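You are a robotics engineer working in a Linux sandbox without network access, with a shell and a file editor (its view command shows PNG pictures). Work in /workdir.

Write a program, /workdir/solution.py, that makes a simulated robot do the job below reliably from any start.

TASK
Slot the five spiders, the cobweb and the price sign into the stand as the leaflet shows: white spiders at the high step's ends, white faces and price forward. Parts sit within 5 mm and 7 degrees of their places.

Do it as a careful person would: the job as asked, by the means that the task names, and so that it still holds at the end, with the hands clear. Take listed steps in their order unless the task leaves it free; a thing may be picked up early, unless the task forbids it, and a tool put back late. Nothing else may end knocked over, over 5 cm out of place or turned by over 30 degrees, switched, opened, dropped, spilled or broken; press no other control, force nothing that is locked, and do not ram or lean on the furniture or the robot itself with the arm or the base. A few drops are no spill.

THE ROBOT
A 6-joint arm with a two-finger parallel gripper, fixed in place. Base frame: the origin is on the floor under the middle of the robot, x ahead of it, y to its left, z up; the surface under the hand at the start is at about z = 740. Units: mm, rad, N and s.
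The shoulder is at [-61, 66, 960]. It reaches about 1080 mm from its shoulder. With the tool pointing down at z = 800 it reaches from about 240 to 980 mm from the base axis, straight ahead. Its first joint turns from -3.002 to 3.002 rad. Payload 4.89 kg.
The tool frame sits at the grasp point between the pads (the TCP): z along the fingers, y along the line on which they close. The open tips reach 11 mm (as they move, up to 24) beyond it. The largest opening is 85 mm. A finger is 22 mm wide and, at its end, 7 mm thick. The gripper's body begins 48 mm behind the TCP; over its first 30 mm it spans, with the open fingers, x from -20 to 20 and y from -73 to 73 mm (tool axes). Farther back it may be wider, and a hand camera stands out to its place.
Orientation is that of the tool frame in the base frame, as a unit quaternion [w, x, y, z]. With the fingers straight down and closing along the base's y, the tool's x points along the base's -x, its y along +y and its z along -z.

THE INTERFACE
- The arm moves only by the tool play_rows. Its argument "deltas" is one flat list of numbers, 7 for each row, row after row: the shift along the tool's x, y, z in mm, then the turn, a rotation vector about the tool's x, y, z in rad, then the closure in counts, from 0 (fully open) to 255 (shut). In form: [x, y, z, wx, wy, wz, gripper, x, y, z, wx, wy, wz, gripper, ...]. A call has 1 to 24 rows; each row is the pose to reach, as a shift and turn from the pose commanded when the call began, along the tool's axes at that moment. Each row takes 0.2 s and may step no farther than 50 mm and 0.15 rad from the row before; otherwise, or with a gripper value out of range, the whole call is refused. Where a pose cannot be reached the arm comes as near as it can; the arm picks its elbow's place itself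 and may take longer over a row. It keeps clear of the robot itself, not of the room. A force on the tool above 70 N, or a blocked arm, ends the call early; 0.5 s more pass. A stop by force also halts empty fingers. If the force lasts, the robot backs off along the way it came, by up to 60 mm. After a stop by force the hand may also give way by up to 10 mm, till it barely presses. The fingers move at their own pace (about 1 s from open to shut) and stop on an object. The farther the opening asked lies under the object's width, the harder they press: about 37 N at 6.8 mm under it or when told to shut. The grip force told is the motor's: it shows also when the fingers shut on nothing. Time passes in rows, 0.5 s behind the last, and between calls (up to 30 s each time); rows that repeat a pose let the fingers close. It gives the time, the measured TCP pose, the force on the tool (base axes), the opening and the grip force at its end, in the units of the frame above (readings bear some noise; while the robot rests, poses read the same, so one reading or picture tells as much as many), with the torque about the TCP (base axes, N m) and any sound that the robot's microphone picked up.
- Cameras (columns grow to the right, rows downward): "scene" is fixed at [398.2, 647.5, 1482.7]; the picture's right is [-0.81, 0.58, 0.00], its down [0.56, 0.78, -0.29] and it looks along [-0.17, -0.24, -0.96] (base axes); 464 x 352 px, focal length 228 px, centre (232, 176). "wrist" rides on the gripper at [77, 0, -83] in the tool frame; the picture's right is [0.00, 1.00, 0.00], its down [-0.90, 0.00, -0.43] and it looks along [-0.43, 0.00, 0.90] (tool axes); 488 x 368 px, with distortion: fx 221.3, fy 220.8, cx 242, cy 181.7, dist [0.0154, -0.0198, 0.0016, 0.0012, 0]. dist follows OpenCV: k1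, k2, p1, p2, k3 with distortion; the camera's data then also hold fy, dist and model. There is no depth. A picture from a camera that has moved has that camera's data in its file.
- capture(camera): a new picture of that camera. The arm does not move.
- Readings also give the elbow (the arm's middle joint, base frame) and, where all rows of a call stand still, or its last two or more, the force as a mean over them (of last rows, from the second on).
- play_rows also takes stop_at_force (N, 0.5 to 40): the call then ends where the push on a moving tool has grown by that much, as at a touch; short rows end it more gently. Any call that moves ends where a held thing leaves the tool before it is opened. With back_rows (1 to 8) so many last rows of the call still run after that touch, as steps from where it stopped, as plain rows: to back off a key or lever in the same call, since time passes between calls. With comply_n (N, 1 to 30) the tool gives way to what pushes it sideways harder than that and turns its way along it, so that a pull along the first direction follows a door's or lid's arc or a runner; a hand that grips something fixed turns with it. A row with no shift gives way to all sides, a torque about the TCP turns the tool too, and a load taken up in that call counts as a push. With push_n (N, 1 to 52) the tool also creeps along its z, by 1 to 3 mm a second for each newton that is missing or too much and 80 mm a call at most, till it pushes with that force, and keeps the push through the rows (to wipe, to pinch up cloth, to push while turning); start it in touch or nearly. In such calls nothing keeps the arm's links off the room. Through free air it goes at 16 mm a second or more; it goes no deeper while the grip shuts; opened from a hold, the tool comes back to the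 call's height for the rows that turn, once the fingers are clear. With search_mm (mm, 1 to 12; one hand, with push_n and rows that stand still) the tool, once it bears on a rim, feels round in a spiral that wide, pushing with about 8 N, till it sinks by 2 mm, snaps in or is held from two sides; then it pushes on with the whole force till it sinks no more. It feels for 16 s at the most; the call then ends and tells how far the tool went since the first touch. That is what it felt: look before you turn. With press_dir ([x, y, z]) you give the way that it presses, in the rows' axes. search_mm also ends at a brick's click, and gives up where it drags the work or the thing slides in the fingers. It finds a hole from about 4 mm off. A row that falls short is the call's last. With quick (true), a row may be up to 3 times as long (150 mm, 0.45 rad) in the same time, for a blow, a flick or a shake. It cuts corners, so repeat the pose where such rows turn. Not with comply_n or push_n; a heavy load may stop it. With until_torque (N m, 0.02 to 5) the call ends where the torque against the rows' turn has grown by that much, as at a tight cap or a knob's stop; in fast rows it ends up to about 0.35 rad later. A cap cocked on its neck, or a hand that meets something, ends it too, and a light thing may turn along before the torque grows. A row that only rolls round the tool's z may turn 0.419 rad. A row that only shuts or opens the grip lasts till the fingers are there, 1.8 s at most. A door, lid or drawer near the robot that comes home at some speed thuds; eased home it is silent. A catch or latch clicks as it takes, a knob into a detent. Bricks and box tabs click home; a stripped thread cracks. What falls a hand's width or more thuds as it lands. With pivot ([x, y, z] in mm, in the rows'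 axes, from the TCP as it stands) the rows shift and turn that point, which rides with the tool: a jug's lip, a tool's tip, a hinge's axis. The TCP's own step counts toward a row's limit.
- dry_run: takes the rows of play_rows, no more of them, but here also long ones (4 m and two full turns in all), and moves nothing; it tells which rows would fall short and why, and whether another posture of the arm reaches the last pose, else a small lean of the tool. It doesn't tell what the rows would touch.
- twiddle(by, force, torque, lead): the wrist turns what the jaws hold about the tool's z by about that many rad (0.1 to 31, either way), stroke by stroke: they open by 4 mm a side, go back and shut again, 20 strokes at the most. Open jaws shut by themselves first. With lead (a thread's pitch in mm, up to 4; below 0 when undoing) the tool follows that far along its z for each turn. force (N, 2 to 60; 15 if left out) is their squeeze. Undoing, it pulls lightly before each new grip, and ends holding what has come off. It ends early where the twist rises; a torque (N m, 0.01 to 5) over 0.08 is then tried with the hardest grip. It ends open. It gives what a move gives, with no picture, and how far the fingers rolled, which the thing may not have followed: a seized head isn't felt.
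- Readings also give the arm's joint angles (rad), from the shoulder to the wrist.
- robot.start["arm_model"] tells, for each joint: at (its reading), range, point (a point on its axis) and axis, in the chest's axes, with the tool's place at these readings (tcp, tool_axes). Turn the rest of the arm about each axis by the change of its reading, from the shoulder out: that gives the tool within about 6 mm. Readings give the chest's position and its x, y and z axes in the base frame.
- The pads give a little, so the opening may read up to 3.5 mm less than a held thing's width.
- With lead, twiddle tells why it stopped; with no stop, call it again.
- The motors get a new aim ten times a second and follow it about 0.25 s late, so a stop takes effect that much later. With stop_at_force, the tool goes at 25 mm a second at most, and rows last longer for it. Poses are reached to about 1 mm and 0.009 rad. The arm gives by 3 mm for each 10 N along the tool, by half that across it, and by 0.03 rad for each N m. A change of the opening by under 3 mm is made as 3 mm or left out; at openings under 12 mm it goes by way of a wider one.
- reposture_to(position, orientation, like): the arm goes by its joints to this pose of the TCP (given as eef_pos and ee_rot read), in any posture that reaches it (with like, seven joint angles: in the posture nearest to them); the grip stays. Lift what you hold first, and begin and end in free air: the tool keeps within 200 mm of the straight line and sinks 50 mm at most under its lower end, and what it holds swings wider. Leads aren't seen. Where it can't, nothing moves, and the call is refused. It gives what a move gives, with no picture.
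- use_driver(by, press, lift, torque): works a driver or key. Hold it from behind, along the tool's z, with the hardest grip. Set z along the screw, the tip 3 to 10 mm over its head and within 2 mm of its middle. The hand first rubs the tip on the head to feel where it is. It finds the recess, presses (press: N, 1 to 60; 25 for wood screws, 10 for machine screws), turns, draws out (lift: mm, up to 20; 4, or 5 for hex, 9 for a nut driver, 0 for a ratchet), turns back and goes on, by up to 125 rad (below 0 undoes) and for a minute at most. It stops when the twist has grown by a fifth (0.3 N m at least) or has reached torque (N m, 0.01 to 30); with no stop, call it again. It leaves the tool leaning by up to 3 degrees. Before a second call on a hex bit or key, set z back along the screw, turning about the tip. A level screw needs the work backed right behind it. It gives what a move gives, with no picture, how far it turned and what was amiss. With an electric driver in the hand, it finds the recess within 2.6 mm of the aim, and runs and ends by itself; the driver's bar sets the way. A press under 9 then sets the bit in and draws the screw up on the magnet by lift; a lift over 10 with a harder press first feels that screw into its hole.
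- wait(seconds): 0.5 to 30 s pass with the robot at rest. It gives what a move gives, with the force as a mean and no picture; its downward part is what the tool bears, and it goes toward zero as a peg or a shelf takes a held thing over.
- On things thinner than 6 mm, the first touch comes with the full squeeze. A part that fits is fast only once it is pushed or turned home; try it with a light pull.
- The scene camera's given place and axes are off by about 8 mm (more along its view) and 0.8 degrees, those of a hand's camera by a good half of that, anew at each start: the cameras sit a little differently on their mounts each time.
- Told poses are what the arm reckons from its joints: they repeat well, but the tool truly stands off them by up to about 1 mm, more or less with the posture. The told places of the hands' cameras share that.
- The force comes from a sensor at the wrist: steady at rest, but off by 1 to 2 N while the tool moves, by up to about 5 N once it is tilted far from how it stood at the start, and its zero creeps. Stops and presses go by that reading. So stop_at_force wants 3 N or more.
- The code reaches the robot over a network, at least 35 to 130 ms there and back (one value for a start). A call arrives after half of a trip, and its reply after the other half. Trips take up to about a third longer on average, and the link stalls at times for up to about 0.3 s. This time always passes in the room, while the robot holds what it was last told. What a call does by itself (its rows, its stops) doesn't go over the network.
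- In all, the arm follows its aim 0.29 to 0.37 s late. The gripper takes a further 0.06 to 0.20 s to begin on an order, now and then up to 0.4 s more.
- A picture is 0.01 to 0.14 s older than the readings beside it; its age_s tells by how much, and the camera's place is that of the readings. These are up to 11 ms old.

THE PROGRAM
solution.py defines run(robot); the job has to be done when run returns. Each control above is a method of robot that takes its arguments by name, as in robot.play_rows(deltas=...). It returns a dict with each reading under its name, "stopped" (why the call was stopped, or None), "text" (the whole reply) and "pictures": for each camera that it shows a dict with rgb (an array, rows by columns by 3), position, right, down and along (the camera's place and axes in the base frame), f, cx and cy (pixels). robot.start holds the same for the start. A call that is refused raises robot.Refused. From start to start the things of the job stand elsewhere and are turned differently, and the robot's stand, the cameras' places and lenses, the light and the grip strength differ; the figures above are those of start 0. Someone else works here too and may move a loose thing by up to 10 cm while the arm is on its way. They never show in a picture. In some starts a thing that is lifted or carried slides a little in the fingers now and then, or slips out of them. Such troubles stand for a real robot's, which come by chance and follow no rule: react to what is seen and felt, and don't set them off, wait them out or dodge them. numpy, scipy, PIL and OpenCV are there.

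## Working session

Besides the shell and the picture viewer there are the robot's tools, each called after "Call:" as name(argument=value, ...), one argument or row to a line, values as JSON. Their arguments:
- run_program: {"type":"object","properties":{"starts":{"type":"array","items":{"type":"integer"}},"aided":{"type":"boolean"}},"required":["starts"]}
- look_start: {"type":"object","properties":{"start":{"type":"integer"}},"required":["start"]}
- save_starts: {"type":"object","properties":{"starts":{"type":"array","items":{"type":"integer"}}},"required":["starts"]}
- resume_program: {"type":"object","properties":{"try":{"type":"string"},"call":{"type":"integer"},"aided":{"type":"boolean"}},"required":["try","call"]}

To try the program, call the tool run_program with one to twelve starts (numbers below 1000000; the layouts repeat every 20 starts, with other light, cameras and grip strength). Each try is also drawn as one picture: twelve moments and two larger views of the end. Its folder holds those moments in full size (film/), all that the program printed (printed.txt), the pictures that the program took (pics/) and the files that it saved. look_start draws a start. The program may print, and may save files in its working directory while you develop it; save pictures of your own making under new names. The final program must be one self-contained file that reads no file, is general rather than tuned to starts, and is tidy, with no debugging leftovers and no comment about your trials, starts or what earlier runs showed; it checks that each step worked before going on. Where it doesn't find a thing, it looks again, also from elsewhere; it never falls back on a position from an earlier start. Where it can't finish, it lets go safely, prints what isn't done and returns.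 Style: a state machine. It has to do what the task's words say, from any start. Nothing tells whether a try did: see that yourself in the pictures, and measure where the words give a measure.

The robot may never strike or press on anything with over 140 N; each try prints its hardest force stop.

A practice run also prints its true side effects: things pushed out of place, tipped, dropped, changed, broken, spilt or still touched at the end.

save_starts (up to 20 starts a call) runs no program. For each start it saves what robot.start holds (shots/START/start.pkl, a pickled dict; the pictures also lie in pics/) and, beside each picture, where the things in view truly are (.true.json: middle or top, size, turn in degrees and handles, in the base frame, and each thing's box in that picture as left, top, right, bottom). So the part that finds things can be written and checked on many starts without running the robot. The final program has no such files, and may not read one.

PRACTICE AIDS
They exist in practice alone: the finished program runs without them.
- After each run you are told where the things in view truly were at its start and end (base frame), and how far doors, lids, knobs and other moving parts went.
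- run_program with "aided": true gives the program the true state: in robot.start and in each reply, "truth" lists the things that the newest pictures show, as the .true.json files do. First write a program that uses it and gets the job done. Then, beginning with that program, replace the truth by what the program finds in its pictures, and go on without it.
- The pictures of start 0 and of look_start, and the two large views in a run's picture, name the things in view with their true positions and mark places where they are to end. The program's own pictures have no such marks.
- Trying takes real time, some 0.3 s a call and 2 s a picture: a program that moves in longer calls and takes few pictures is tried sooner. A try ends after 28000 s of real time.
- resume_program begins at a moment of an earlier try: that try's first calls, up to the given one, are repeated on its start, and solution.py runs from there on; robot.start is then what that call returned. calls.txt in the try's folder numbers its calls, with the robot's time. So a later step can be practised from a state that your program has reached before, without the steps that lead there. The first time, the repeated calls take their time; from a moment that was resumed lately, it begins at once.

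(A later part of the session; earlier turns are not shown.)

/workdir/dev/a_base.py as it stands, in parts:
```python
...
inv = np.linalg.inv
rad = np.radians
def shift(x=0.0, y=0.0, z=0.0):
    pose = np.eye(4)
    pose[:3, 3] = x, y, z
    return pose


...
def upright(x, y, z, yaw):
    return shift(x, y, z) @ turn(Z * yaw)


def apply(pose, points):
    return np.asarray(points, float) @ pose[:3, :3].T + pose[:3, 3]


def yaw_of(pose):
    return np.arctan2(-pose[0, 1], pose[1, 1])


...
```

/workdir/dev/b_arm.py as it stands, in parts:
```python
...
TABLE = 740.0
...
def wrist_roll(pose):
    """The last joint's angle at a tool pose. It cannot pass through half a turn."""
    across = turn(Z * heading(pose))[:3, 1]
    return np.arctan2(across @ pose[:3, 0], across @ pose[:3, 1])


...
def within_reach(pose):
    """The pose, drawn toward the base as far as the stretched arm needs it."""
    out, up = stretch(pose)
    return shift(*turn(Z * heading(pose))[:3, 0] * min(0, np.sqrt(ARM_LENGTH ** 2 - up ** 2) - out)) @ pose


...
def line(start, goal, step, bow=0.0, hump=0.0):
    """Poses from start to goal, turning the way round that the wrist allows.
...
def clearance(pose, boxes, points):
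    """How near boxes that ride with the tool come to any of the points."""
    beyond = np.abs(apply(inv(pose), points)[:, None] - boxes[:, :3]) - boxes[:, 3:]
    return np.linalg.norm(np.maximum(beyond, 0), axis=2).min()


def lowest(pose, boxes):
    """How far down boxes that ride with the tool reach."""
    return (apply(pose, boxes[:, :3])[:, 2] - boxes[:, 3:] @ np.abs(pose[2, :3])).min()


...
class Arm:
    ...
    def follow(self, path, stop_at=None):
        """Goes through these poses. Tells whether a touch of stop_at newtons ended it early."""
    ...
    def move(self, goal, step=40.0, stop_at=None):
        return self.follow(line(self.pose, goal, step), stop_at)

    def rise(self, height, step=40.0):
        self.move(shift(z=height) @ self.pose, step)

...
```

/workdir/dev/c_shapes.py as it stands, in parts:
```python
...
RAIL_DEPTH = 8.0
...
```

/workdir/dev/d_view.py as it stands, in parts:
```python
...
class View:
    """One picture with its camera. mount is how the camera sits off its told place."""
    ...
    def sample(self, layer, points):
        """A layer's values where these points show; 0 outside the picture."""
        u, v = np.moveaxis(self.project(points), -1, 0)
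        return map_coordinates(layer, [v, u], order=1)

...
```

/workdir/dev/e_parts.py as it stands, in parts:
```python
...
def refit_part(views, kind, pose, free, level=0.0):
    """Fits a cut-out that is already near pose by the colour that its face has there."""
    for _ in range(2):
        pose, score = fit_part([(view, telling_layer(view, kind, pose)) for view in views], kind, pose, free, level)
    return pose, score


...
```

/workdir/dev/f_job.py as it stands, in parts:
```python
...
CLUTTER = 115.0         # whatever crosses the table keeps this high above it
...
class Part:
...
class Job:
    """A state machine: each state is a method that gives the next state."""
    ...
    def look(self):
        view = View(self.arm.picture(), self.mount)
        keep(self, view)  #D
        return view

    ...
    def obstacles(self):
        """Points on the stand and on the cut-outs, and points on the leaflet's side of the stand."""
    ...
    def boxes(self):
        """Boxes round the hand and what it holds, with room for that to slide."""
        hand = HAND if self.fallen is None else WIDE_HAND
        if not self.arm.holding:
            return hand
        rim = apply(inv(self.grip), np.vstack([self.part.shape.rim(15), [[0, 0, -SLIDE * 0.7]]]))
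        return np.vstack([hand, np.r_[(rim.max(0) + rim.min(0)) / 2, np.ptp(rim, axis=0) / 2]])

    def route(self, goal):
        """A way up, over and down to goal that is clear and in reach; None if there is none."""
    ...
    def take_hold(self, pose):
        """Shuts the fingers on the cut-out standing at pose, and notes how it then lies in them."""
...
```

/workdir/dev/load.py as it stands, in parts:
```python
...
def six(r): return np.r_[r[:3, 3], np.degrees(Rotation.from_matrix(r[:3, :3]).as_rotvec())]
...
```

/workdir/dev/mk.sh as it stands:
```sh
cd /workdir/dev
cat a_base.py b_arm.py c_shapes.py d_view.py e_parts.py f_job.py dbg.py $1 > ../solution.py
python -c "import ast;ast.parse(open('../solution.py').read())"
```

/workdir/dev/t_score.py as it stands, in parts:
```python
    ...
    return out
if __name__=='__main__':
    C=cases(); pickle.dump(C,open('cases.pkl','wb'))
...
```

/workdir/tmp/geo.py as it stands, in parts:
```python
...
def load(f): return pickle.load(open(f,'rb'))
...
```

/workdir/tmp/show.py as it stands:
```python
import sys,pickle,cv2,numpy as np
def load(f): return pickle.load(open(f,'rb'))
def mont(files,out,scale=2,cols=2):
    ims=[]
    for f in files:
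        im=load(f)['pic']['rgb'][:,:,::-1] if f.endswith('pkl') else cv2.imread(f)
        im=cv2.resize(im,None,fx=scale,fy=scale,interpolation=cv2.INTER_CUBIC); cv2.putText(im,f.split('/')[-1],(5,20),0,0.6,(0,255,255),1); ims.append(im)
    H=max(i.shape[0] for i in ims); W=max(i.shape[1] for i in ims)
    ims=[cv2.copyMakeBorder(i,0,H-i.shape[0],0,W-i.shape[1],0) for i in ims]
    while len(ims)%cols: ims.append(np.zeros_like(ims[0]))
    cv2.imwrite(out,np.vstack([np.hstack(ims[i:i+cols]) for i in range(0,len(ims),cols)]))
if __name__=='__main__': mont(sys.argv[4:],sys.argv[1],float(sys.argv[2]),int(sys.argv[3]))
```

View /workdir/tmp/a.png

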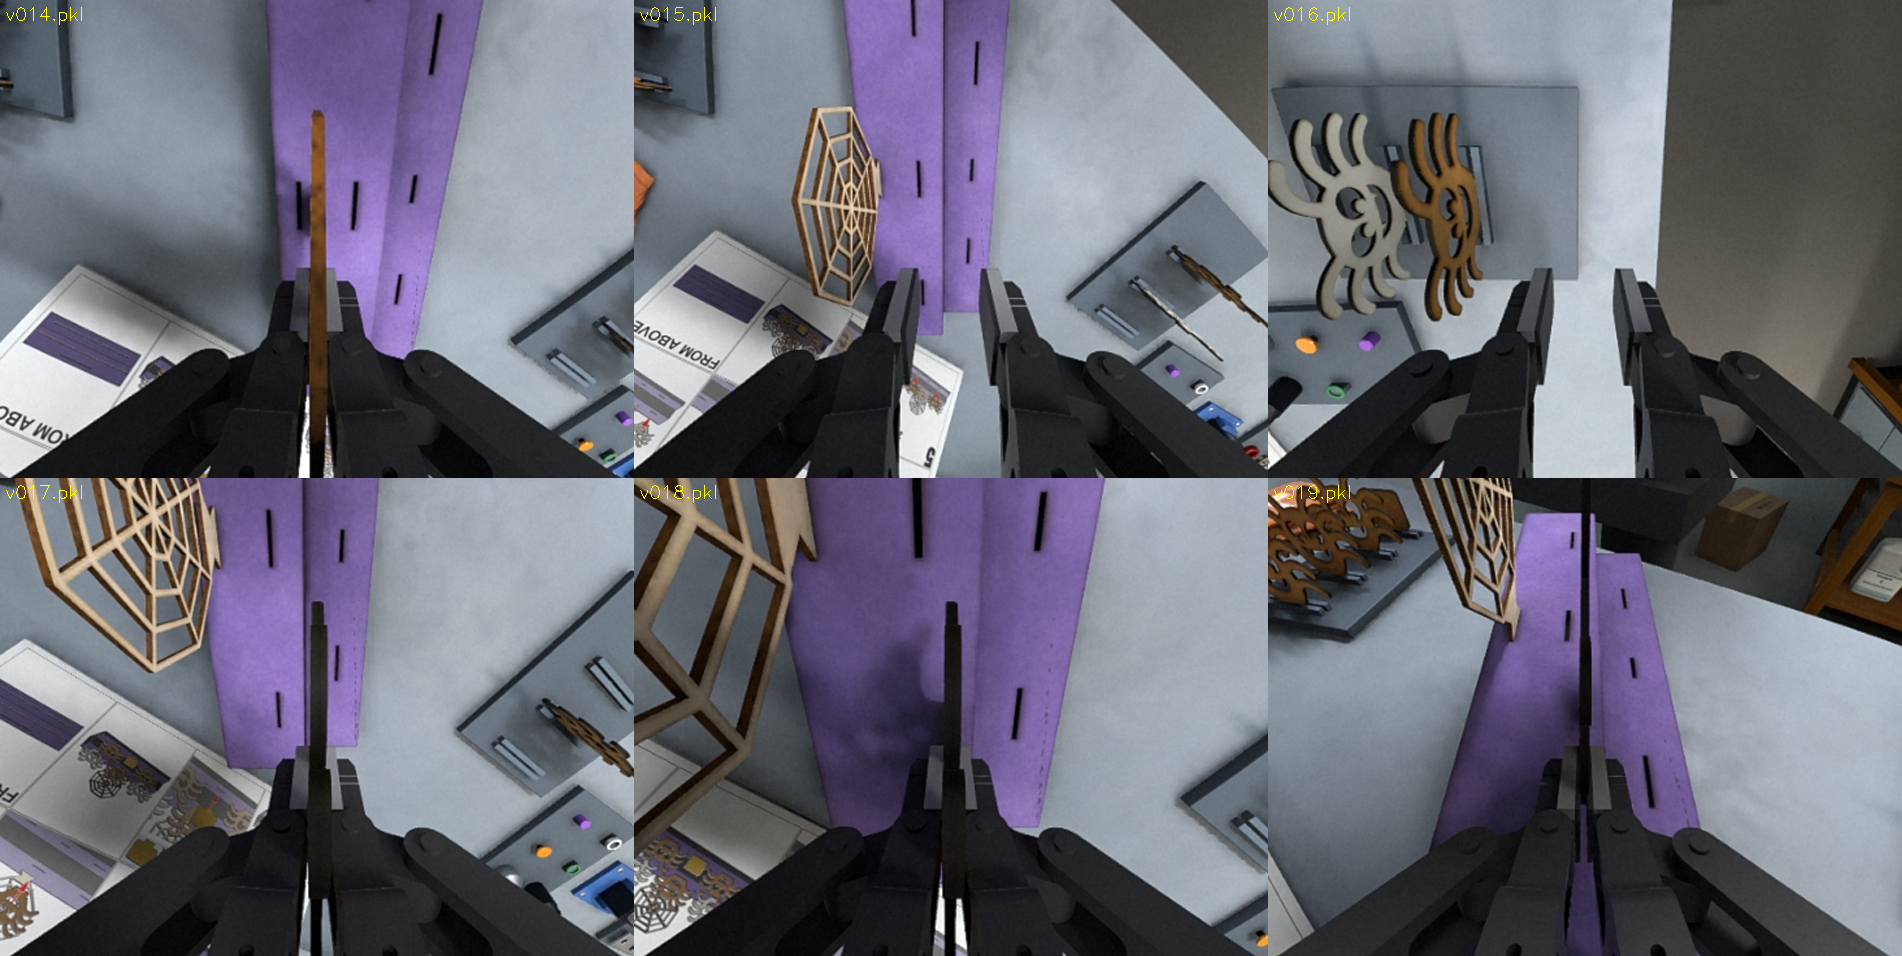

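```bash
cd /workdir; grep -n '' runs/032_start29/log.txt | sed -n 88,215p | grep -v 'peck\|cand' | cut -c1-170
```

```text
89:  push [ -0.03   0.19 -10.1 ] [-0.36 -0.34  4.  ]
90:> release 2 t 264.6 call 152
91:  released F [ 0.02 -0.2   0.8 ]
92:> check 2 t 269.5 call 154
93:  [v025]
94:  seated 2 0.78 [-0.57  0.    1.48  0.44  0.68  0.  ] True 
95:> choose 2 t 272.1 call 158
96:  chose white spider [532.34 204.96] [137.6   1.7  64. ] [ 0.  0. 24.] [-0. -0.  0.] roll [0.96 0.72 0.72]
97:> sight 3 t 272.1 call 161
98:  [v026]
99:  sight 0.9 [-0.1   0.83 -0.   -0.51 -0.   -0.39] 
100:> grasp 3 t 283.2 call 166
101:  hold 2.9 28.0 [ 0.   -0.12  0.    0.12 -0.   -0.22] [-0.09  0.49  0.4 ]
102:> carry 3 t 293.0 call 170
103:  [v027]
104:  stand [-0.35  0.78  0.    0.    0.   -0.15] [5, 3]
105:> feel 3 t 301.5 call 175
106:  [v028]
107:  feel early 0.1 band 0.29 tips [ 0.44  0.   23.89] 
108:> insert 3 t 310.1 call 179
110:  push [  0.55  -0.11 -10.  ] [2.43 0.78 5.4 ]
111:> release 3 t 316.9 call 183
112:  released F [0.09 0.11 0.8 ]
113:> check 3 t 321.8 call 185
114:  [v029]
115:  seated 3 0.9 [-0.87  0.    1.13  0.07  0.12  0.  ] True 
116:> choose 3 t 324.4 call 189
117:  chose brown spider [488.82 164.14] [-105.  -59.   19.] [27.  0. 56.] [180.  -0.   0.] roll [-2.26 -2.09 -2.15]
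118:> sight 4 t 324.4 call 192
119:  [v030]
120:  sight 0.94 [ 0.28  0.41  0.    0.15  0.   -0.53] 
121:> grasp 4 t 332.2 call 196
122:  hold 2.9 27.3 [ 0.    0.02  0.   -0.21 -0.    0.03] [ 0.01 -0.28  0.4 ]
123:> carry 4 t 341.9 call 200
124:  [v031]
125:  stand [ 0.31 -0.45  0.    0.    0.    0.32] [6, 4]
126:> feel 4 t 353.3 call 206
127:  [v032]
128:  feel early -0.0 band 0.35 tips [ 0.05  0.   24.29] 
129:> regrip 4 t 361.9 call 210
130:  hold 2.9 28.6 [ 0.    0.37  0.    0.33 -0.   -0.15] [-0.2  -0.02  0.1 ]
131:> feel_again 4 t 368.4 call 214
132:  [v033]
133:  feel early 0.28 band -0.04 tips [27.65  0.   55.77] 
134:> insert 4 t 371.1 call 217
136:  push [  0.46  -0.04 -10.18] [ 0.06 -0.6   6.3 ]
137:> release 4 t 378.4 call 221
138:  released F [0.08 0.21 0.4 ]
139:> check 4 t 382.4 call 223
140:  dry  row 4, 5 (row 4: the arm would meet the robot's body; short by 9.0 mm and 0.0 rad; no clear posture re [173. 319. 940.]
141:  dry  row 6, 7, 8 (row 6: the arm would meet the robot's body; short by 9.0 mm and 0.0 rad; no clear posture [173. 319. 940.]
142:  dry  row 4, 5, 6, 7, 8, 9, 10 (row 4: the arm would meet the robot's body; short by 14.0 mm and 0.0 rad; no [173. 319. 940.]
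143:  dry  row 6, 7, 8, 9, 10, 11 (row 6: the arm would meet the robot's body; short by 3.0 mm and 0.0 rad; no cl [173. 319. 940.]
144:  dry  row 4, 5, 6, 7, 8, 9, 10, 11, 12, 13 (row 4: the arm would meet the robot's body; short by 9.0 mm and  [173. 319. 940.]
145:  dry  row 12, 13 (row 12: the arm would meet the robot's body; short by 13.0 mm and 0.0 rad; no clear postur [173. 319. 940.]
146:  no route [array([172.54, 318.67, 940.21])]
147:  dry  row 22, 23, 24 (row 22: the arm would meet the robot's body; short by 3.0 mm and 0.087 rad; no clear p [173. 319. 940.]
148:  dry  row 19, 20, 21, 22, 23, 24 (row 19: the arm would meet the robot's body; short by 4.0 mm and 0.14 rad; [173. 319. 940.]
149:  dry  row 9, 10, 11, 12, 13, 14, 15, 16, 17, 18, 19, 20, 21, 22, 23, 24 (row 9: the arm would meet the robot [173. 319. 940.]
150:  dry  row 14, 15, 16, 17, 18, 19, 20, 21, 22, 23, 24 (row 14: the arm would meet the robot's body; short by  [173. 319. 940.]
151:  dry  row 7, 8, 9, 10, 11, 12, 13, 14, 15, 16, 17, 18, 19, 20, 21, 22, 23, 24 (row 7: the arm would meet the [173. 319. 940.]
152:  dry  row 24 (row 24: the arm would meet the robot's body; short by 12.0 mm and 0.122 rad; no clear posture  [173. 319. 940.]
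153:  no route [array([172.54, 318.67, 940.21])]
154:  dry  row 4, 5 (row 4: the arm would meet the robot's body; short by 31.0 mm and 0.0 rad; no clear posture r [168. 279. 915.]
155:  dry  row 5, 6, 7, 8 (row 5: the arm would meet the robot's body; short by 14.0 mm and 0.0 rad; no clear pos [168. 279. 915.]
156:  dry  row 4, 5, 6, 7, 8, 9, 10, 11 (row 4: the arm would meet the robot's body; short by 13.0 mm and 0.0 rad [168. 279. 915.]
157:  dry  row 5, 6, 7, 8, 9, 10, 11 (row 5: the arm would meet the robot's body; short by 7.0 mm and 0.0 rad; no [168. 279. 915.]
158:  dry  row 4, 5, 6, 7, 8, 9, 10, 11, 12, 13, 14 (row 4: the arm would meet the robot's body; short by 9.0 mm  [168. 279. 915.]
159:  dry  row 12, 13, 14 (row 12: the arm would meet the robot's body; short by 14.0 mm and 0.0 rad; no clear po [168. 279. 915.]
160:  no route [array([168.21, 278.91, 915.21])]
161:  dry  row 19, 20, 21, 22, 23, 24 (row 19: the arm would meet the robot's body; short by 5.0 mm and 0.14 rad; [168. 279. 915.]
162:  dry  row 14, 15, 16, 17, 18, 19, 20, 21, 22, 23, 24 (row 14: the arm would meet the robot's body; short by  [168. 279. 915.]
163:  dry  row 8, 9, 10, 11, 12, 13, 14, 15, 16, 17, 18, 19, 20, 21, 22, 23, 24 (row 8: the arm would meet the ro [168. 279. 915.]
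164:  dry  row 11, 12, 13, 14, 15, 16, 17, 18, 19, 20, 21, 22, 23, 24 (row 11: the arm would meet the robot's bod [168. 279. 915.]
165:  dry  row 7, 8, 9, 10, 11, 12, 13, 14, 15, 16, 17, 18, 19, 20, 21, 22, 23, 24 (row 7: the arm would meet the [168. 279. 915.]
166:  dry  row 21, 22, 23, 24 (row 21: the arm would meet the robot's body; short by 5.0 mm and 0.052 rad; no cle [168. 279. 915.]
167:  no route [array([168.21, 278.91, 915.21])]
168:  dry  row 4, 5, 6 (row 4: the arm would meet the robot's body; short by 33.0 mm and 0.0 rad; no clear postur [166. 259. 960.]
169:  dry  row 4, 5, 6, 7, 8, 9 (row 4: the arm would meet the robot's body; short by 5.0 mm and 0.0 rad; no clea [166. 259. 960.]
170:  dry  row 4, 5, 6, 7, 8, 9, 10, 11 (row 4: the arm would meet the robot's body; short by 27.0 mm and 0.0 rad [166. 259. 960.]
171:  dry  row 9, 10, 11 (row 9: the arm would meet the robot's body; short by 32.0 mm and 0.0 rad; no clear post [166. 259. 960.]
172:  dry  row 5, 6, 7, 8, 9, 10, 11, 12 (row 5: the arm would meet the robot's body; short by 16.0 mm and 0.0 ra [166. 259. 960.]
173:  dry  row 4, 5, 6, 7, 8, 9, 10, 11, 12, 13, 14 (row 4: the arm would meet the robot's body; short by 19.0 mm [166. 259. 960.]
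174:  no route [array([166.04, 259.02, 960.21])]
175:  dry  row 14, 15, 16, 17, 18, 19, 20, 21, 22, 23, 24 (row 14: the arm would meet the robot's body; short by  [166. 259. 960.]
176:  dry  row 11, 12, 13, 14, 15, 16, 17, 18, 19, 20, 21, 22, 23, 24 (row 11: the arm would meet the robot's bod [166. 259. 960.]
177:  dry  row 7, 8, 9, 10, 11, 12, 13, 14, 15, 16, 17, 18, 19, 20, 21, 22, 23, 24 (row 7: the arm would meet the [166. 259. 960.]
178:  dry  row 20, 21, 22, 23, 24 (row 20: the arm would meet the robot's body; short by 19.0 mm and 0.192 rad; n [166. 259. 960.]
179:  dry  row 10, 11, 12, 13, 14, 15, 16, 17, 18, 19, 20, 21, 22, 23, 24 (row 10: the arm would meet the robot's [166. 259. 960.]
180:  dry  row 6, 7, 8, 9, 10, 11, 12, 13, 14, 15, 16, 17, 18, 19, 20, 21, 22, 23, 24 (row 6: the arm would meet  [166. 259. 960.]
181:  no route [array([166.04, 259.02, 960.21])]
182:DROP brown spider check 382.4 moved [-309.16  223.9    51.46]
183:> search 4 t 382.4 call 259
184:  [v034]
185:  parts [('pri', array([446., 123.]), -47, 0.92), ('bro', array([  6., 630.]), -50, 0.87)]
186:  [v035]
187:  [v036]
188:  [v037]
205:  FELL 0.48 (array([157.28, 462.31, 824.91]), array([87.9 ,  3.04])) [] from [489.31 164.22 754.01]
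206:  dry  row 8, 9, 10, 11, 12, 13, 14, 15, 16, 17, 18, 19, 20, 21, 22, 23 (row 8: the arm would meet the robot' [169. 136. 980.]
207:  dry  row 7, 8, 9, 10, 11, 12, 13, 14, 15, 16, 17, 18, 19, 20, 21, 22, 23 (row 7: the arm would meet the rob [169. 136. 980.]
208:  dry  row 5, 6, 7, 8, 9, 10, 11, 12, 13, 14, 15, 16, 17, 18, 19, 20, 21, 22, 23 (row 5: the arm would meet t [169. 136. 980.]
209:  dry  row 15, 16, 17, 18, 19, 20, 21, 22, 23 (row 15: the arm would meet the robot's body; short by 11.0 mm  [169. 136. 980.]
210:  dry  row 6, 7, 8, 9, 10, 11, 12, 13, 14, 15, 16, 17, 18, 19, 20, 21, 22, 23 (row 6: the arm would meet the  [169. 136. 980.]
211:  dry  row 4, 5, 6, 7, 8, 9, 10, 11, 12, 13, 14, 15, 16, 17, 18, 19, 20, 21, 22, 23 (row 4: the arm would mee [169. 136. 980.]
212:  dry  row 12, 13, 14, 15, 16, 17, 18, 19, 20, 21, 22, 23, 24 (row 12: the arm would meet the robot's body; s [198. 158. 943.]
213:  dry  row 9, 10, 11, 12, 13, 14, 15, 16, 17, 18, 19, 20, 21, 22, 23, 24 (row 9: the arm would meet the robot [198. 158. 943.]
214:  dry  row 5, 6, 7, 8, 9, 10, 11, 12, 13, 14, 15, 16, 17, 18, 19, 20, 21, 22, 23, 24 (row 5: the arm would me [198. 158. 943.]
215:  [v038]
```

```bash
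cd /workdir/dev; cat res.sh; cat > t_route.py <<'E'
exec(open('load.py').read())
import types
def job_at(run, call, pose=None):
    d, name, jaws = pickle.load(open(f'../runs/{run}/s{call:03d}.pkl','rb'))
    made={}
    def live(v):
        if isinstance(v, tuple) and len(v) == 3 and isinstance(v[0], str) and v[0] == 'PART':
            if v[1] not in made:
                made[v[1]] = Part(v[2]['kind'], v[2]['pose']); made[v[1]].__dict__.update(v[2])
            return made[v[1]]
        if isinstance(v, list): return [live(x) for x in v]
        return v
    job=Job(types.SimpleNamespace(start={}))
    job.__dict__.update({k: live(v) for k, v in d.items()})
    job.arm.jaws=jaws; job.arm.can_follow=lambda p: True
    if pose is not None: put(job,pose)
    return job
def put(job,pose,gap=2.9):
    x,y,z,w=Rotation.from_matrix(pose[:3,:3]).as_quat()
    job.arm.reading=dict(eef_pos=pose[:3,3],ee_rot=[w,x,y,z],finger_gap=gap)
if __name__=='__main__':
    j=job_at('032_start28',94); put(j,shift(z=14)@j.part.pose@j.grip)
    goal=j.stand@shift(-95,-21.3,185)@j.grip
    known,beyond=j.obstacles(); boxes=j.boxes()
    def cleared(pose):
        pose = shift(z=max(0, TABLE + CLUTTER - lowest(pose, boxes))) @ pose
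        while clearance(pose, boxes, known) < 20:
            pose = shift(z=10) @ pose
        return pose
    f,l=cleared(j.arm.pose),cleared(goal); print(f[:3,3],l[:3,3],wrist_roll(f),wrist_roll(l))
    for bow in (0,70,-70,-150):
        for hump in (0,40,80,130):
            sw=[within_reach(p) for p in line(f,l,40,bow,hump)]
            c=[clearance(p,boxes,known) for p in sw]
            print(bow,hump,np.round(c).astype(int))
E
python t_route.py
```

```text
# usage: res.sh run_folder call [extra files]
cd /workdir/dev
python -c "
import base64,sys
print('_RESUME = (%d, %r)' % (int('$2'), base64.b64encode(open('../runs/$1/s%03d.pkl' % int('$2'),'rb').read()).decode()))" > /tmp/res.py
sh mk.sh "/tmp/res.py $3 $4"
[171.32 723.83 945.16] [407.62 458.54 973.9 ] -1.218572345496795 2.4674198800564566
0 0 [54 48 42 40 39 34 26 24 27 38 52 60 51 44 38 33 27 15  4  3  4  7  2  3  0  0  0  2  4  2  3 15 30 45 53 56]
0 40 [55 50 45 44 49 44 41 43 47 57 69 73 66 63 54 39 27 15  4  3  4  7  2  3  3  3  1  2  4  2  3 15 30 45 56 56]
0 80 [56 52 50 52 59 59 62 66 73 83 95 97 89 74 58 44 29 15  4  3  4  7  2  3  3  3  1  2  4  2  3 15 30 45 58 56]
0 130 [ 57  56  58  65  76  82  89  97 107 118 126 115 104  91  79  66  54  45  40  39  38  36  31  29  25  20  15   8   4   2   3  15  30  45  60  56]
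70 0 [49 37 26 17 18 17 11 12 19 30 43 53 61 56 48 39 31 22 15 13  1  5  5  0  0  0  0  2  2  1  6 19 33 43 49 56]
70 40 [50 39 30 26 31 33 34 37 43 52 62 72 79 74 69 64 54 40 26 13  1  5  5  5  2  5  1  2  2  1  6 19 33 46 51 56]
70 80 [ 51  43  37  38  46  52  57  63  70  79  89  99 103  96  86  74  63  51  40  29  20  10   5   5   2   5   1   2   2   1   6  19  33  47  54  56]
70 130 [ 52  48  47  54  66  76  85  95 105 116 127 124 120 114 107  99  91  82  73  63  53  44  35  27  22  16   9   2   2   1   6  19  33  47  57  56]
-70 0 [60 60 60 62 64 62 63 66 73 79 72 66 61 56 55 51 38 26 15  4  0  8 17 20 19 20 18 19 11  2  2 11 27 43 56 56]
-70 40 [60 61 62 66 69 68 71 75 83 91 85 79 75 74 64 51 38 26 15  4  0  8 17 23 26 26 24 19 11  2  2 11 27 43 58 56]
-70 80 [ 61  63  65  72  77  79  84  90 100 107 104 101  92  78  64  51  38  26  15  10  18  26  30  32  33  32  28  22  14   4   2  11  27  43  59  56]
-70 130 [ 62  66  72  82  90  97 106 115 127 134 123 109  95  83  72  62  54  48  46  47  52  58  62  63  61  56  49  40  28  14   2  11  27  43  59  56]
-150 0 [ 66  72  80  89  93  99 103  99  95  90  89  89  91  90  76  65  57  55  57  64  67  68  68  66  65  61  57  58  49  32  14   7  24  41  58  56]
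-150 40 [ 67  73  82  92  96 103 111 111 107 102 100 103 103  89  76  65  57  55  57  64  72  81  89  90  88  82  77  65  49  32  14   7  24  41  58  56]
-150 80 [ 67  75  84  97 102 111 120 121 119 117 118 117 103  90  78  69  63  62  66  72  79  88  95  97  96  90  80  67  51  33  14   7  24  41  58  56]
-150 130 [ 69  78  89 104 113 124 135 138 141 142 131 118 107  97  91  89  89  92  95 100 105 110 114 114 110 103  91  77  59  40  19   8  24  41  58  56]
```

```bash
cd /workdir/dev; cat d_view.py | sed -n 1,60p; cat > t_sign.py <<'E'
exec(open('load.py').read())
import re
trace=lambda *a:None
for run in sorted(glob.glob('../runs/032_start*')+glob.glob('../runs/024_start*')+glob.glob('../runs/022_start*')):
    log=open(run+'/log.txt').read()
    ys=[]
    for m in re.finditer(r'> sight (\d).*\n(?:  dry.*\n|  no route.*\n)*  \[(v\d+)\]',log):
        d=pickle.load(open(f'{run}/{m[2]}.pkl','rb')); v=View(d['pic'],d['mount'])
        out=[]
        for free in ((0,1,3,5),(0,1,5),(0,1,2,5)):
            p,s=refit_part([v],d['kind'],d['part'],free); out.append(p)
        ys.append((d['kind'],d['part'],out))
    sign=[y for y in ys if y[0]=='price sign']
    if not sign: continue
    k,p0,out=sign[0]
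    mates=[y[2][0] for y in ys if y[0]!='price sign' and abs(apply(inv(p0),y[2][0][:3,3])[0])<25]
    yaw=np.mean([yaw_of(p) for p in mates])
    ref=upright(*mates[-1][:3,3],yaw)
    print(run[8:],'mates',np.degrees([yaw_of(p)-yaw for p in mates]),'survey %.1f'%np.degrees(yaw_of(p0)-yaw),*[six(inv(ref)@p)[[0,1,2,3,5]] for p in out])
E
python t_sign.py
```

```text
# ---------------------------------------------------------------- pictures


def ramp(value, low, high):
    return np.clip((value - low) / (high - low), 0, 1).astype(np.float32)


class View:
    """One picture with its camera. mount is how the camera sits off its told place."""

    def __init__(self, picture, mount=np.eye(4)):
        axes = np.column_stack([picture[key] for key in ("right", "down", "along")])
        self.told = shift(*picture["position"]) @ turn(Rotation.from_matrix(axes).as_rotvec())
        self.mount = mount
        self.focal = np.array([picture["f"], picture.get("fy", picture["f"])])
        self.centre = np.array([picture["cx"], picture["cy"]])
        self.dist = np.array(picture.get("dist", np.zeros(5)), float)
        rgb = picture["rgb"].astype(np.float32) + 8
        chroma = np.log(rgb / rgb[..., 1:2])
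        grey = (np.abs(chroma).max(2) < 0.2) & (rgb[..., 1] > 60) & (rgb.max(2) < 255)
        self.rgb = rgb / np.exp(np.median(chroma[grey], 0)) if grey.any() else rgb
        soft = cv2.GaussianBlur(self.rgb, (0, 0), 0.7)
        self.light = soft[..., 1]
        self.red, self.blue = np.log(soft[..., 0] / self.light), np.log(soft[..., 2] / self.light)
        self.purple = ramp(np.minimum(2 * self.red, self.blue), 0.15, 0.35)
        self.marks = self.slot_marks()

    @property
    def pose(self):
        return self.told @ self.mount

    def project(self, points):
        local = apply(inv(self.pose), points)
        flat = np.clip(local[..., :2] / np.maximum(local[..., 2:], 1.0), -2, 2)
        x, y = flat[..., 0], flat[..., 1]
        r = x * x + y * y
        k1, k2, p1, p2, k3 = self.dist
        gain = 1 + r * (k1 + r * (k2 + r * k3))
        bent = np.stack([x * gain + 2 * p1 * x * y + p2 * (r + 2 * x * x),
                         y * gain + 2 * p2 * x * y + p1 * (r + 2 * y * y)], -1)
        return bent * self.focal + self.centre

    def rays(self, pixels):
        flat = ((np.reshape(pixels, (-1, 1, 2)) - self.centre) / self.focal).astype(float)
        flat = cv2.undistortPoints(flat, np.eye(3), self.dist).reshape(-1, 2)
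        return np.column_stack([flat, np.ones(len(flat))]) @ self.pose[:3, :3].T

    def on_level(self, pixels, height):
        eye, rays = self.pose[:3, 3], self.rays(pixels)
        return eye + rays * ((height - eye[2]) / rays[:, 2:])

    def sample(self, layer, points):
        """A layer's values where these points show; 0 outside the picture."""
        u, v = np.moveaxis(self.project(points), -1, 0)
        return map_coordinates(layer, [v, u], order=1)

    def slot_marks(self):
        """Pixels and darkness of each dark mark that lies within purple."""
        blue = self.rgb[..., 2]
        dark = 1 - blue / cv2.morphologyEx(blue, cv2.MORPH_CLOSE, np.ones((13, 13)))
022_start10 mates [ 0.26 -0.16 -0.1 ] survey -1.0 [  1.1  -60.97   0.    -2.07  -1.31] [  1.67 -59.07   0.     0.    -1.97] [ -0.02 -61.04   4.31   0.    -0.96]
022_start2 mates [-0.06  0.07  0.05 -0.05] survey -0.9 [  0.93 -60.26  -0.    -1.78  -1.  ] [  1.39 -58.61  -0.     0.    -1.66] [ -0.06 -60.21   3.8    0.    -0.97]
022_start3 mates [-0.   -0.12  0.04  0.09] survey 1.1 [  0.71 -59.61  -0.01  -1.11  -0.62] [  0.93 -58.65   0.     0.    -0.95] [  0.44 -59.24   1.34   0.    -0.69]
022_start6 mates [-0.22  0.02  0.2 ] survey -1.0 [  0.41 -59.09  -0.02  -1.45  -1.2 ] [  0.71 -57.81   0.     0.    -1.7 ] [ -0.84 -59.73   4.05   0.    -0.74]
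024_start0 mates [ 0.06 -0.12  0.06] survey -0.7 [   0.64 -179.95   -0.02   -1.61   -1.56] [   0.95 -178.57   -0.      0.     -2.  ] [  -0.17 -179.82    2.69    0.     -1.41]
024_start11 mates [ 0.24 -0.06 -0.18] survey 1.0 [   0.17 -180.69   -0.     -1.36    1.1 ] [  -0.18 -179.43    0.      0.      1.42] [   1.14 -180.95    3.2     0.      0.84]
024_start16 mates [-0.07 -0.02  0.09] survey 0.7 [   0.13 -179.66   -0.01   -1.71    1.22] [  -0.29 -178.07   -0.      0.      1.76] [   1.3  -180.02    4.03    0.      0.81]
032_start20 mates [-0.08  0.11 -0.04] survey -0.7 [   0.13 -180.11   -0.01   -1.92   -1.74] [   0.66 -178.36    0.      0.     -2.21] [  -0.81 -179.96    3.56    0.     -1.48]
032_start21 mates [ 0.04  0.04 -0.08] survey 0.0 [  -0.18 -179.99   -0.01   -1.25   -0.94] [   0.06 -178.95    0.      0.     -1.2 ] [  -0.57 -179.63    1.55    0.     -0.9 ]
032_start22 mates [ 0.41 -0.07 -0.34] survey -0.8 [  0.35 -60.12   0.01  -2.28   1.36] [ -0.14 -58.06  -0.     0.     1.79] [  1.28 -59.69   3.57   0.     1.2 ]
032_start23 mates [ 0.01 -0.03  0.02] survey 0.0 [ -0.01 -59.34  -0.02  -1.31  -1.1 ] [  0.33 -58.1    0.     0.    -1.65] [ -0.9  -59.45   3.18   0.    -0.95]
032_start24 mates [ 0.07  0.1  -0.07 -0.1 ] survey -0.8 [  0.17 -59.47  -0.07  -2.08   1.41] [ -0.29 -57.59  -0.     0.     1.95] [  2.1  -60.41   6.1    0.     0.71]
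032_start25 mates [-0.07  0.19 -0.12] survey 0.6 [  0.56 -60.29   0.    -2.     1.9 ] [ -0.06 -58.45  -0.     0.     2.26] [  1.79 -60.22   4.1    0.     1.52]
032_start26 mates [ 0.18 -0.01 -0.17] survey -1.1 [ -0.42 -60.03  -0.01  -1.66   1.18] [ -0.83 -58.49  -0.     0.     1.76] [  0.93 -60.53   4.11   0.     0.87]
032_start27 mates [-0.02 -0.    0.02] survey -1.0 [  0.48 -59.46  -0.02  -1.35  -1.09] [  0.76 -58.33  -0.     0.    -1.49] [ -0.46 -59.66   3.11   0.    -0.84]
032_start31 mates [ 0.29 -0.19 -0.1 ] survey 1.2 [   2.12 -180.24    0.     -1.72   -0.73] [   2.53 -178.61    0.      0.     -1.29] [   1.01 -180.71    4.67    0.     -0.24]
```

```bash
cd /workdir/dev; cat > /tmp/x.py <<'E'
def _grasp(self):
    arm, goal = self.arm, self.part.pose @ self.grip
    def F(tag):
        arm.follow([arm.pose]*4); a=arm.force; t=np.array(arm.reading['torque']); trace(tag, a @ goal[:3,:3], t @ goal[:3,:3]*1000, arm.reading['finger_gap'], arm.pose[2,3].round(1))
    above = shift(z=arm.pose[2, 3] - goal[2, 3]) @ goal
    arm.move(above); F('above'); F('above')
    arm.move(goal, 5, stop_at=6); F('down'); F('down')
    self.take_hold(self.part.pose); F('held'); F('held')
    for i in range(8):
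        arm.rise(3.5, 4); F('up')
        if i in (1,4,7): self.look()
    arm.rise(30, 10); F('up'); self.look()
Job.grasp=_grasp
E
sh res.sh 032_start22 273 /tmp/x.py
```

```text
(no output)
```

Call:
resume_program(
  try="032_start22",
  call=273,
  aided=true,
)

```text
start 22: the program ran to its end; ended at 524 s after 35 calls; force stops 0; side effects: sp price is still touched; picture: runs/033_start22/film.png
truly, at the start (base frame, mm): stepped display stand middle [395.0, 618.0, 772.0], turned -34.0 degrees; brown display spider middle [116.0, 786.0, 803.0], turned -42.0 degrees; brown display spider middle [605.0, 314.0, 803.0], turned -45.0 degrees; brown display spider middle [690.0, 399.0, 803.0], turned -45.0 degrees; white display spider middle [156.0, 831.0, 803.0], turned -42.0 degrees; white display spider middle [647.0, 357.0, 803.0], turned -45.0 degrees; cobweb cutout middle [194.0, 874.0, 836.0], turned -42.0 degrees; price sign middle [563.0, 272.0, 782.0], turned -45.0 degrees; spider and price board middle [626.0, 336.0, 751.0], turned -45.0 degrees
truly, at the end (base frame, mm): stepped display stand middle [395.0, 618.0, 772.0], turned -34.0 degrees; brown display spider middle [403.0, 630.0, 844.0], turned -35.0 degrees; brown display spider middle [458.0, 524.0, 799.0], turned -34.0 degrees; brown display spider middle [284.0, 642.0, 799.0], turned -34.0 degrees; white display spider middle [289.0, 707.0, 844.0], turned -34.0 degrees; white display spider middle [517.0, 552.0, 844.0], turned -34.0 degrees; cobweb cutout middle [424.0, 660.0, 877.0], turned -34.0 degrees; price sign middle [561.0, 271.0, 840.0], turned -44.0 degrees; spider and price board middle [623.0, 333.0, 751.0], turned -44.0 degrees; folded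 orange t-shirt middle [788.0, 173.0, 771.0], turned -44.0 degrees; folded orange t-shirt middle [792.0, 183.0, 750.0], turned -46.0 degrees; orange t-shirt middle [819.0, 521.0, 772.0], its own corners (two of the hem, then the upper outer ends) [[767.0, 462.0, 741.0], [812.0, 519.0, 741.0], [924.0, 487.0, 741.0], [726.0, 537.0, 741.0]], the middle of its top edge [894.0, 565.0, 745.0], 21% lying open
Not done: no price sign is in slot 7.
```

```bash
cd /workdir; cat runs/033_start22/log.txt | cut -c1-150;  python tmp/show.py tmp/a.png 1.0 4 runs/033_start22/v00[1-4].pkl
```

```text
> _grasp 6 t 478.4 call 273
above [ 0.08 -0.35 -0.3 ] [-42.14 -14.97 -20.  ] 24.8 901.2
above [ 0.14 -0.14 -0.1 ] [ -6.66 -21.35 -10.  ] 24.8 901.2
down [ 0.14 -0.14 -0.3 ] [-20.8  -21.62 -20.  ] 24.8 791.7
down [ 0.08 -0.49 -0.3 ] [-63.49  -8.31 -20.  ] 24.8 791.7
  hold 3.1 30.0 [ 0.   -0.06  0.   -0.15 -0.    0.17] [ 0.41 -0.72  0.5 ]
held [ 0.48  0.93 -0.4 ] [-77.08 -36.86 180.  ] 3.1 791.6
held [ 0.41  0.86 -0.5 ] [-77.63  -8.59 180.  ] 3.1 791.6
up [ 0.72 -0.41  2.7 ] [-21.62  20.8  140.  ] 3.1 795.2
up [0.49 0.08 2.2 ] [-28.55  13.59 110.  ] 3.1 798.3
  [v001]
up [0.14 0.14 2.  ] [ 27.45  42.97 110.  ] 3.1 802.0
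up [ 0.81 -1.61  2.7 ] [-69.87 -43.8  110.  ] 3.1 805.4
up [ 0.73 -0.98  2.6 ] [-20.24 -49.9  110.  ] 3.1 808.6
  [v002]
up [ 0.09 -1.06  2.3 ] [-0.55 28.28 90.  ] 3.1 812.1
up [ 0.08 -0.49 -0.1 ] [-70.42 -15.52   0.  ] 2.9 816.6
up [ 0.22 -0.49  0.8 ] [-63.21 -22.45 -10.  ] 2.9 819.7
  [v003]
up [ 0.15 -0.42 -0.  ] [-34.94 -21.9  -10.  ] 2.9 849.9
  [v004]
```

View /workdir/tmp/a.png

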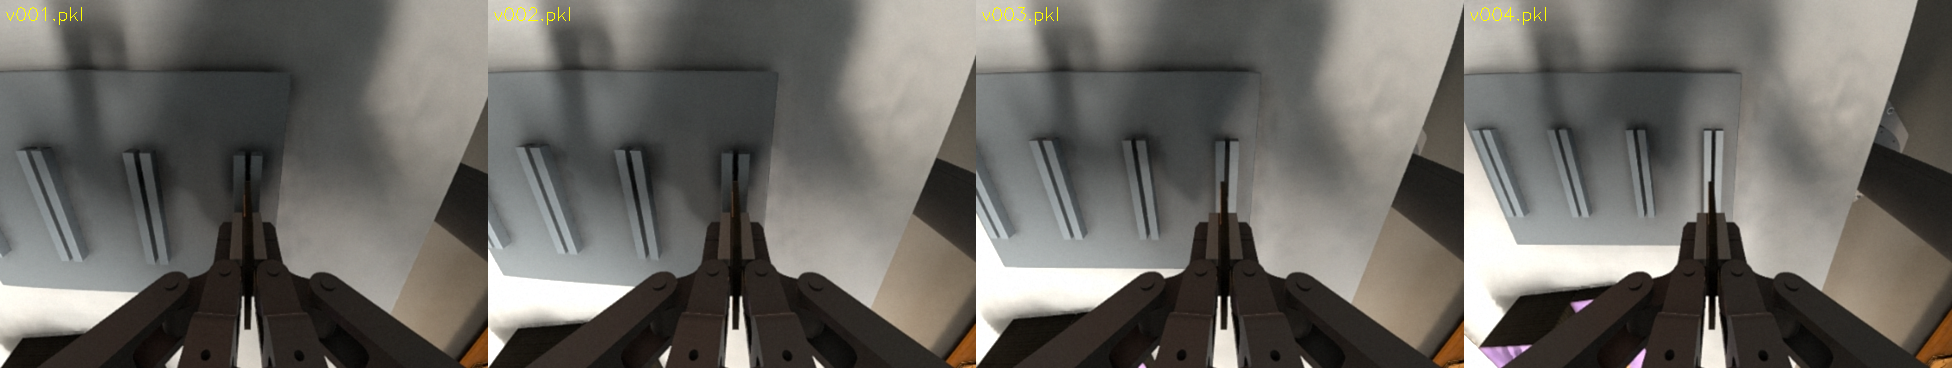

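```bash
cd /workdir/dev; cat > t_rail.py <<'E'
exec(open('load.py').read())
import re
trace=lambda *a:None
def rail_yaw(view, pose, ylo=-40, yhi=140, xr=34):
    x, y = np.meshgrid(np.arange(-xr, xr+1, 2.0), np.arange(ylo, yhi, 0.4))
    grid = np.stack([x, y, 0 * x + RAIL_DEPTH], -1)
    layer = np.log(view.rgb[...,2])
    yaws = yaw_of(pose) + rad(np.arange(-4, 4.01, 0.1))
    sharp=[]
    for yaw in yaws:
        s=np.diff(view.sample(layer, apply(upright(*pose[:3, 3], yaw), grid)),axis=0)
        sharp.append(np.sum(np.clip(s,-.15,.15).mean(1)**2))
    return yaws[np.argmax(uniform_filter1d(sharp,5))]
res={}
for run in sorted(glob.glob('../runs/032_start*')+glob.glob('../runs/024_start*')+glob.glob('../runs/022_start*')):
    log=open(run+'/log.txt').read()
    ys=[]
    for m in re.finditer(r'> sight (\d).*\n(?:  dry.*\n|  no route.*\n)*  \[(v\d+)\]',log):
        d=pickle.load(open(f'{run}/{m[2]}.pkl','rb')); v=View(d['pic'],d['mount'])
        p,s=refit_part([v],d['kind'],d['part'],(0,1,3,5))
        ys.append((d['kind'],p,[rail_yaw(v,p),rail_yaw(v,p,-15,15),rail_yaw(v,p,-130,130)]))
    for k,p0,r in ys:
        mates=[y[1] for y in ys if 'spider' in y[0] and abs(apply(inv(p0),y[1][:3,3])[0])<25 and abs(apply(inv(p0),y[1][:3,3])[1])<200]
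        if mates:
            yaw=np.mean([yaw_of(p) for p in mates]); res.setdefault(k,[]).append(np.degrees(np.r_[yaw_of(p0),r]-yaw))
for k,v in res.items():
    v=np.array(v); print(k,len(v),'rms',np.sqrt((v**2).mean(0)),'max',np.abs(v).max(0))
print(np.array(res['price sign']).T); print(np.array(res['cobweb']).T)
E
python t_rail.py
```

```text
cobweb 20 rms [0.18 0.72 0.53 0.6 ] max [0.4  1.42 1.02 1.52]
brown spider 57 rms [0.12 0.36 0.28 0.36] max [0.34 1.12 1.02 1.3 ]
white spider 37 rms [0.14 0.57 0.58 0.3 ] max [0.41 1.59 1.18 0.89]
price sign 16 rms [1.26 0.19 0.23 0.2 ] max [1.9 0.4 0.6 0.4]
[[-1.31 -1.   -0.62 -1.2  -1.56  1.1   1.22 -1.74 -0.94  1.36 -1.1   1.41  1.9   1.18 -1.09 -0.74]
 [ 0.29  0.2  -0.12  0.2  -0.06 -0.4   0.12  0.06 -0.14 -0.24 -0.   -0.09  0.1  -0.22 -0.09  0.26]
 [ 0.29 -0.   -0.22  0.2  -0.06 -0.6   0.02  0.16 -0.24 -0.24 -0.1  -0.09  0.2  -0.12  0.01  0.26]
 [ 0.29  0.2  -0.12  0.2  -0.06 -0.4   0.12  0.06 -0.14 -0.24 -0.   -0.09  0.2  -0.22 -0.09  0.26]]
[[ 0.   -0.04  0.36  0.11  0.09  0.13 -0.09 -0.34 -0.08  0.05 -0.1   0.16  0.17  0.08  0.    0.32  0.4   0.12  0.07  0.09]
 [ 0.2   0.36 -0.64  0.91  0.89  0.73  0.61 -0.04  0.32  1.35  0.6  -0.24 -0.43  0.68  0.5  -0.38 -0.2   1.42  0.67  1.19]
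 [ 0.1   0.16 -0.24  0.61  0.39  0.83  0.61 -0.14  0.12  0.85  0.4  -0.14 -0.13  0.68  0.4  -0.08 -0.1   1.02  0.47  0.99]
 [ 0.    0.26 -0.84  0.81  0.69  0.73  0.11 -0.24  0.22  0.85  0.2  -0.04 -0.03  0.18  0.2  -0.28 -0.    1.52  0.07  1.19]]
```

```bash
cd /workdir/dev; sed -n 60,197p d_view.py
```

```text
        dark = 1 - blue / cv2.morphologyEx(blue, cv2.MORPH_CLOSE, np.ones((13, 13)))
        count, labels, stats, _ = cv2.connectedComponentsWithStats(np.uint8(dark > 0.3))
        marks = []
        for label in range(1, count):
            left, top, width, height, area = stats[label]
            box = np.s_[top - 4:top + height + 4, left - 4:left + width + 4]
            if not 10 <= area <= 900 or labels[box].shape != (height + 8, width + 8):
                continue
            mark = np.uint8(labels[box] == label)
            near, far = (cv2.dilate(mark, np.ones((size, size))) > 0 for size in (3, 7))
            if (self.purple[box][far & ~near] > 0.35).mean() > 0.95:
                v, u = np.nonzero(near)
                marks.append((np.column_stack([u + left - 4, v + top - 4]),
                              np.maximum(dark[box][near] - 0.08, 0)))
        return marks

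    def measure_mark(self, mark, height):
        """Middle, direction and length of a mark on a level."""
        pixels, darkness = mark
        points = self.on_level(pixels, height)
        weights = darkness * apply(inv(self.pose), points)[:, 2] ** 3
        middle = np.average(points, 0, weights)
        spread, axes = np.linalg.eigh(np.cov(points[:, :2].T, aweights=weights, ddof=0))
        length = np.sqrt(12 * (spread[1] - spread[0]) + 9)
        return middle, np.arctan2(axes[1, 1], axes[0, 1]), length


# ---------------------------------------------------------------- finding the stand


def step_points(inset, spacing):
    """Points on the steps' tops."""
    return np.array([[x, y, z] for front, back, z in STEPS
                     for x in np.linspace(inset - HALF_LENGTH, HALF_LENGTH - inset, spacing)
                     for y in np.linspace(front + inset, back - inset, 5)])


def stand_agreement(view, stand):
    """Purple on the steps' tops counts for a pose, anything grey there against it."""
    grey = ramp(view.light, 60, 90) * ramp(np.abs(view.blue), 0.25, 0.15)
    return view.sample(view.purple - 2 * grey, apply(stand, step_points(4, 30))).mean()


def match_slots(view, stand, reach):
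    """Slot number and pixel of each slot that shows within reach of where it should."""
    places, matches = apply(stand, MARKS), []
    for mark in view.marks:
        slot = np.linalg.norm(view.project(places) - mark[0].mean(0), axis=1).argmin()
        middle, direction, length = view.measure_mark(mark, places[slot, 2])
        if (np.linalg.norm(middle - places[slot]) < reach and abs(length - SLOT_LENGTHS[slot]) < 3
                and abs(np.sin(direction - yaw_of(stand))) < 0.15):
            matches.append((slot, view.project(middle)))
    return matches


def guess_stand(view, table):
    """Tries each mark as each slot, and gives the pose that explains the picture best."""
    best, best_score = None, 0.25
    for mark in view.marks:
        for slot, length in zip(SLOTS, SLOT_LENGTHS):
            middle, direction, seen = view.measure_mark(mark, table + slot[2])
            for yaw in (direction, direction + np.pi) if abs(seen - length) < 4 else ():
                stand = upright(*middle, yaw) @ shift(*-slot)
                score = stand_agreement(view, stand)
                if score > 0.2:
                    score += 0.1 * (len(match_slots(view, stand, 10)) - 1)
                if score > best_score:
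                    best, best_score = stand, score
    return best


def edge_turn(view, stand):
    """How far the steps' long outer edges are turned against a pose; None if too little shows."""
    xs, ys = np.meshgrid(np.arange(-190, 191, 5.0), np.arange(-8, 8.1, 0.5), indexing="ij")
    slopes = []
    for edge, outward, height in ((STEPS[0][0], -1, STEPS[0][2]), (STEPS[1][1], 1, STEPS[1][2])):
        points = apply(stand, np.stack([xs, edge + outward * ys, 0 * xs + height], -1))
        purple, light = view.sample(view.purple, points), view.sample(view.light, points)
        good = (purple[:, :4].min(1) > 0.9) & (purple[:, -4:].max(1) < 0.1) & (light[:, -1] > 0)
        if good.sum() > 20:
            slopes.append(siegelslopes(outward * purple[good].sum(1) / 2, xs[good, 0])[0])
    return np.mean(slopes) if slopes else None


def fit_stand(view, stand, slot):
    """Corrects a pose by the slots that show, to fit best at this one. None if none shows."""
    matches = match_slots(view, stand, 6)
    if not matches:
        return None
    slots = MARKS[[number for number, _ in matches]]
    seen = np.array([view.on_level(pixel, stand[2, 3] + SLOTS[number, 2])[0] for number, pixel in matches])
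    if np.ptp(slots[:, 0]) > 90:
        twist = np.polyfit(slots[:, 0], (apply(inv(stand), seen) - slots)[:, 1], 1)[0]
    else:
        twist = edge_turn(view, stand) or 0.0
    stand = stand @ turn(Z * twist)
    weights = 1 / (40 + np.linalg.norm(slots - SLOTS[slot], axis=1))
    return shift(*np.average(seen - apply(stand, slots), 0, weights)) @ stand


def spot_stand(view):
    """Roughly where the largest purple patch of a picture lies; None if there is none."""
    count, labels, stats, _ = cv2.connectedComponentsWithStats(
        cv2.morphologyEx(np.uint8(view.purple > 0.5), cv2.MORPH_CLOSE, np.ones((7, 7))))
    if count < 2:
        return None
    v, u = np.nonzero(labels == 1 + stats[1:, 4].argmax())
    points = view.on_level(np.column_stack([u, v]), TABLE + 45)
    middle, size, _ = cv2.minAreaRect(np.float32(points[:, :2]))
    return np.r_[middle, TABLE] if 150 < max(size) < 550 else None


def calibrate(views, stand):
    """Fits the camera's mount and the stand's pose to slots seen from many sides.

    Gives both, or None if the pictures do not agree.
    """
    values = np.r_[np.zeros(6), stand[:3, 3], yaw_of(stand)]

    def unpack(values):
        for view in views:
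            view.mount = shift(*values[:3]) @ turn(values[3:6])
        return views[0].mount, upright(*values[6:])

    def errors(values):
        places = apply(unpack(values)[1], MARKS)
        misses = [view.project(places[slot]) - pixel for view, slot, pixel in seen]
        return np.r_[np.ravel(misses), values[:3] / 30, values[3:6] * 10, (values[8] - TABLE) / 30]

    for reach in (20, 5, 2):
        stand = unpack(values)[1]
        seen = [(view, *match) for view in views for match in match_slots(view, stand, reach)]
        values = least_squares(errors, values, loss="soft_l1", f_scale=0.3, x_scale="jac").x
    trace('cal', len(views), len(seen), np.std(errors(values)).round(2), values.tolist())  #D
    agreed = len({id(view) for view, _, _ in seen}) == len(views) > 3 and len(seen) > 2.4 * len(views)
    return unpack(values) if agreed else None
```

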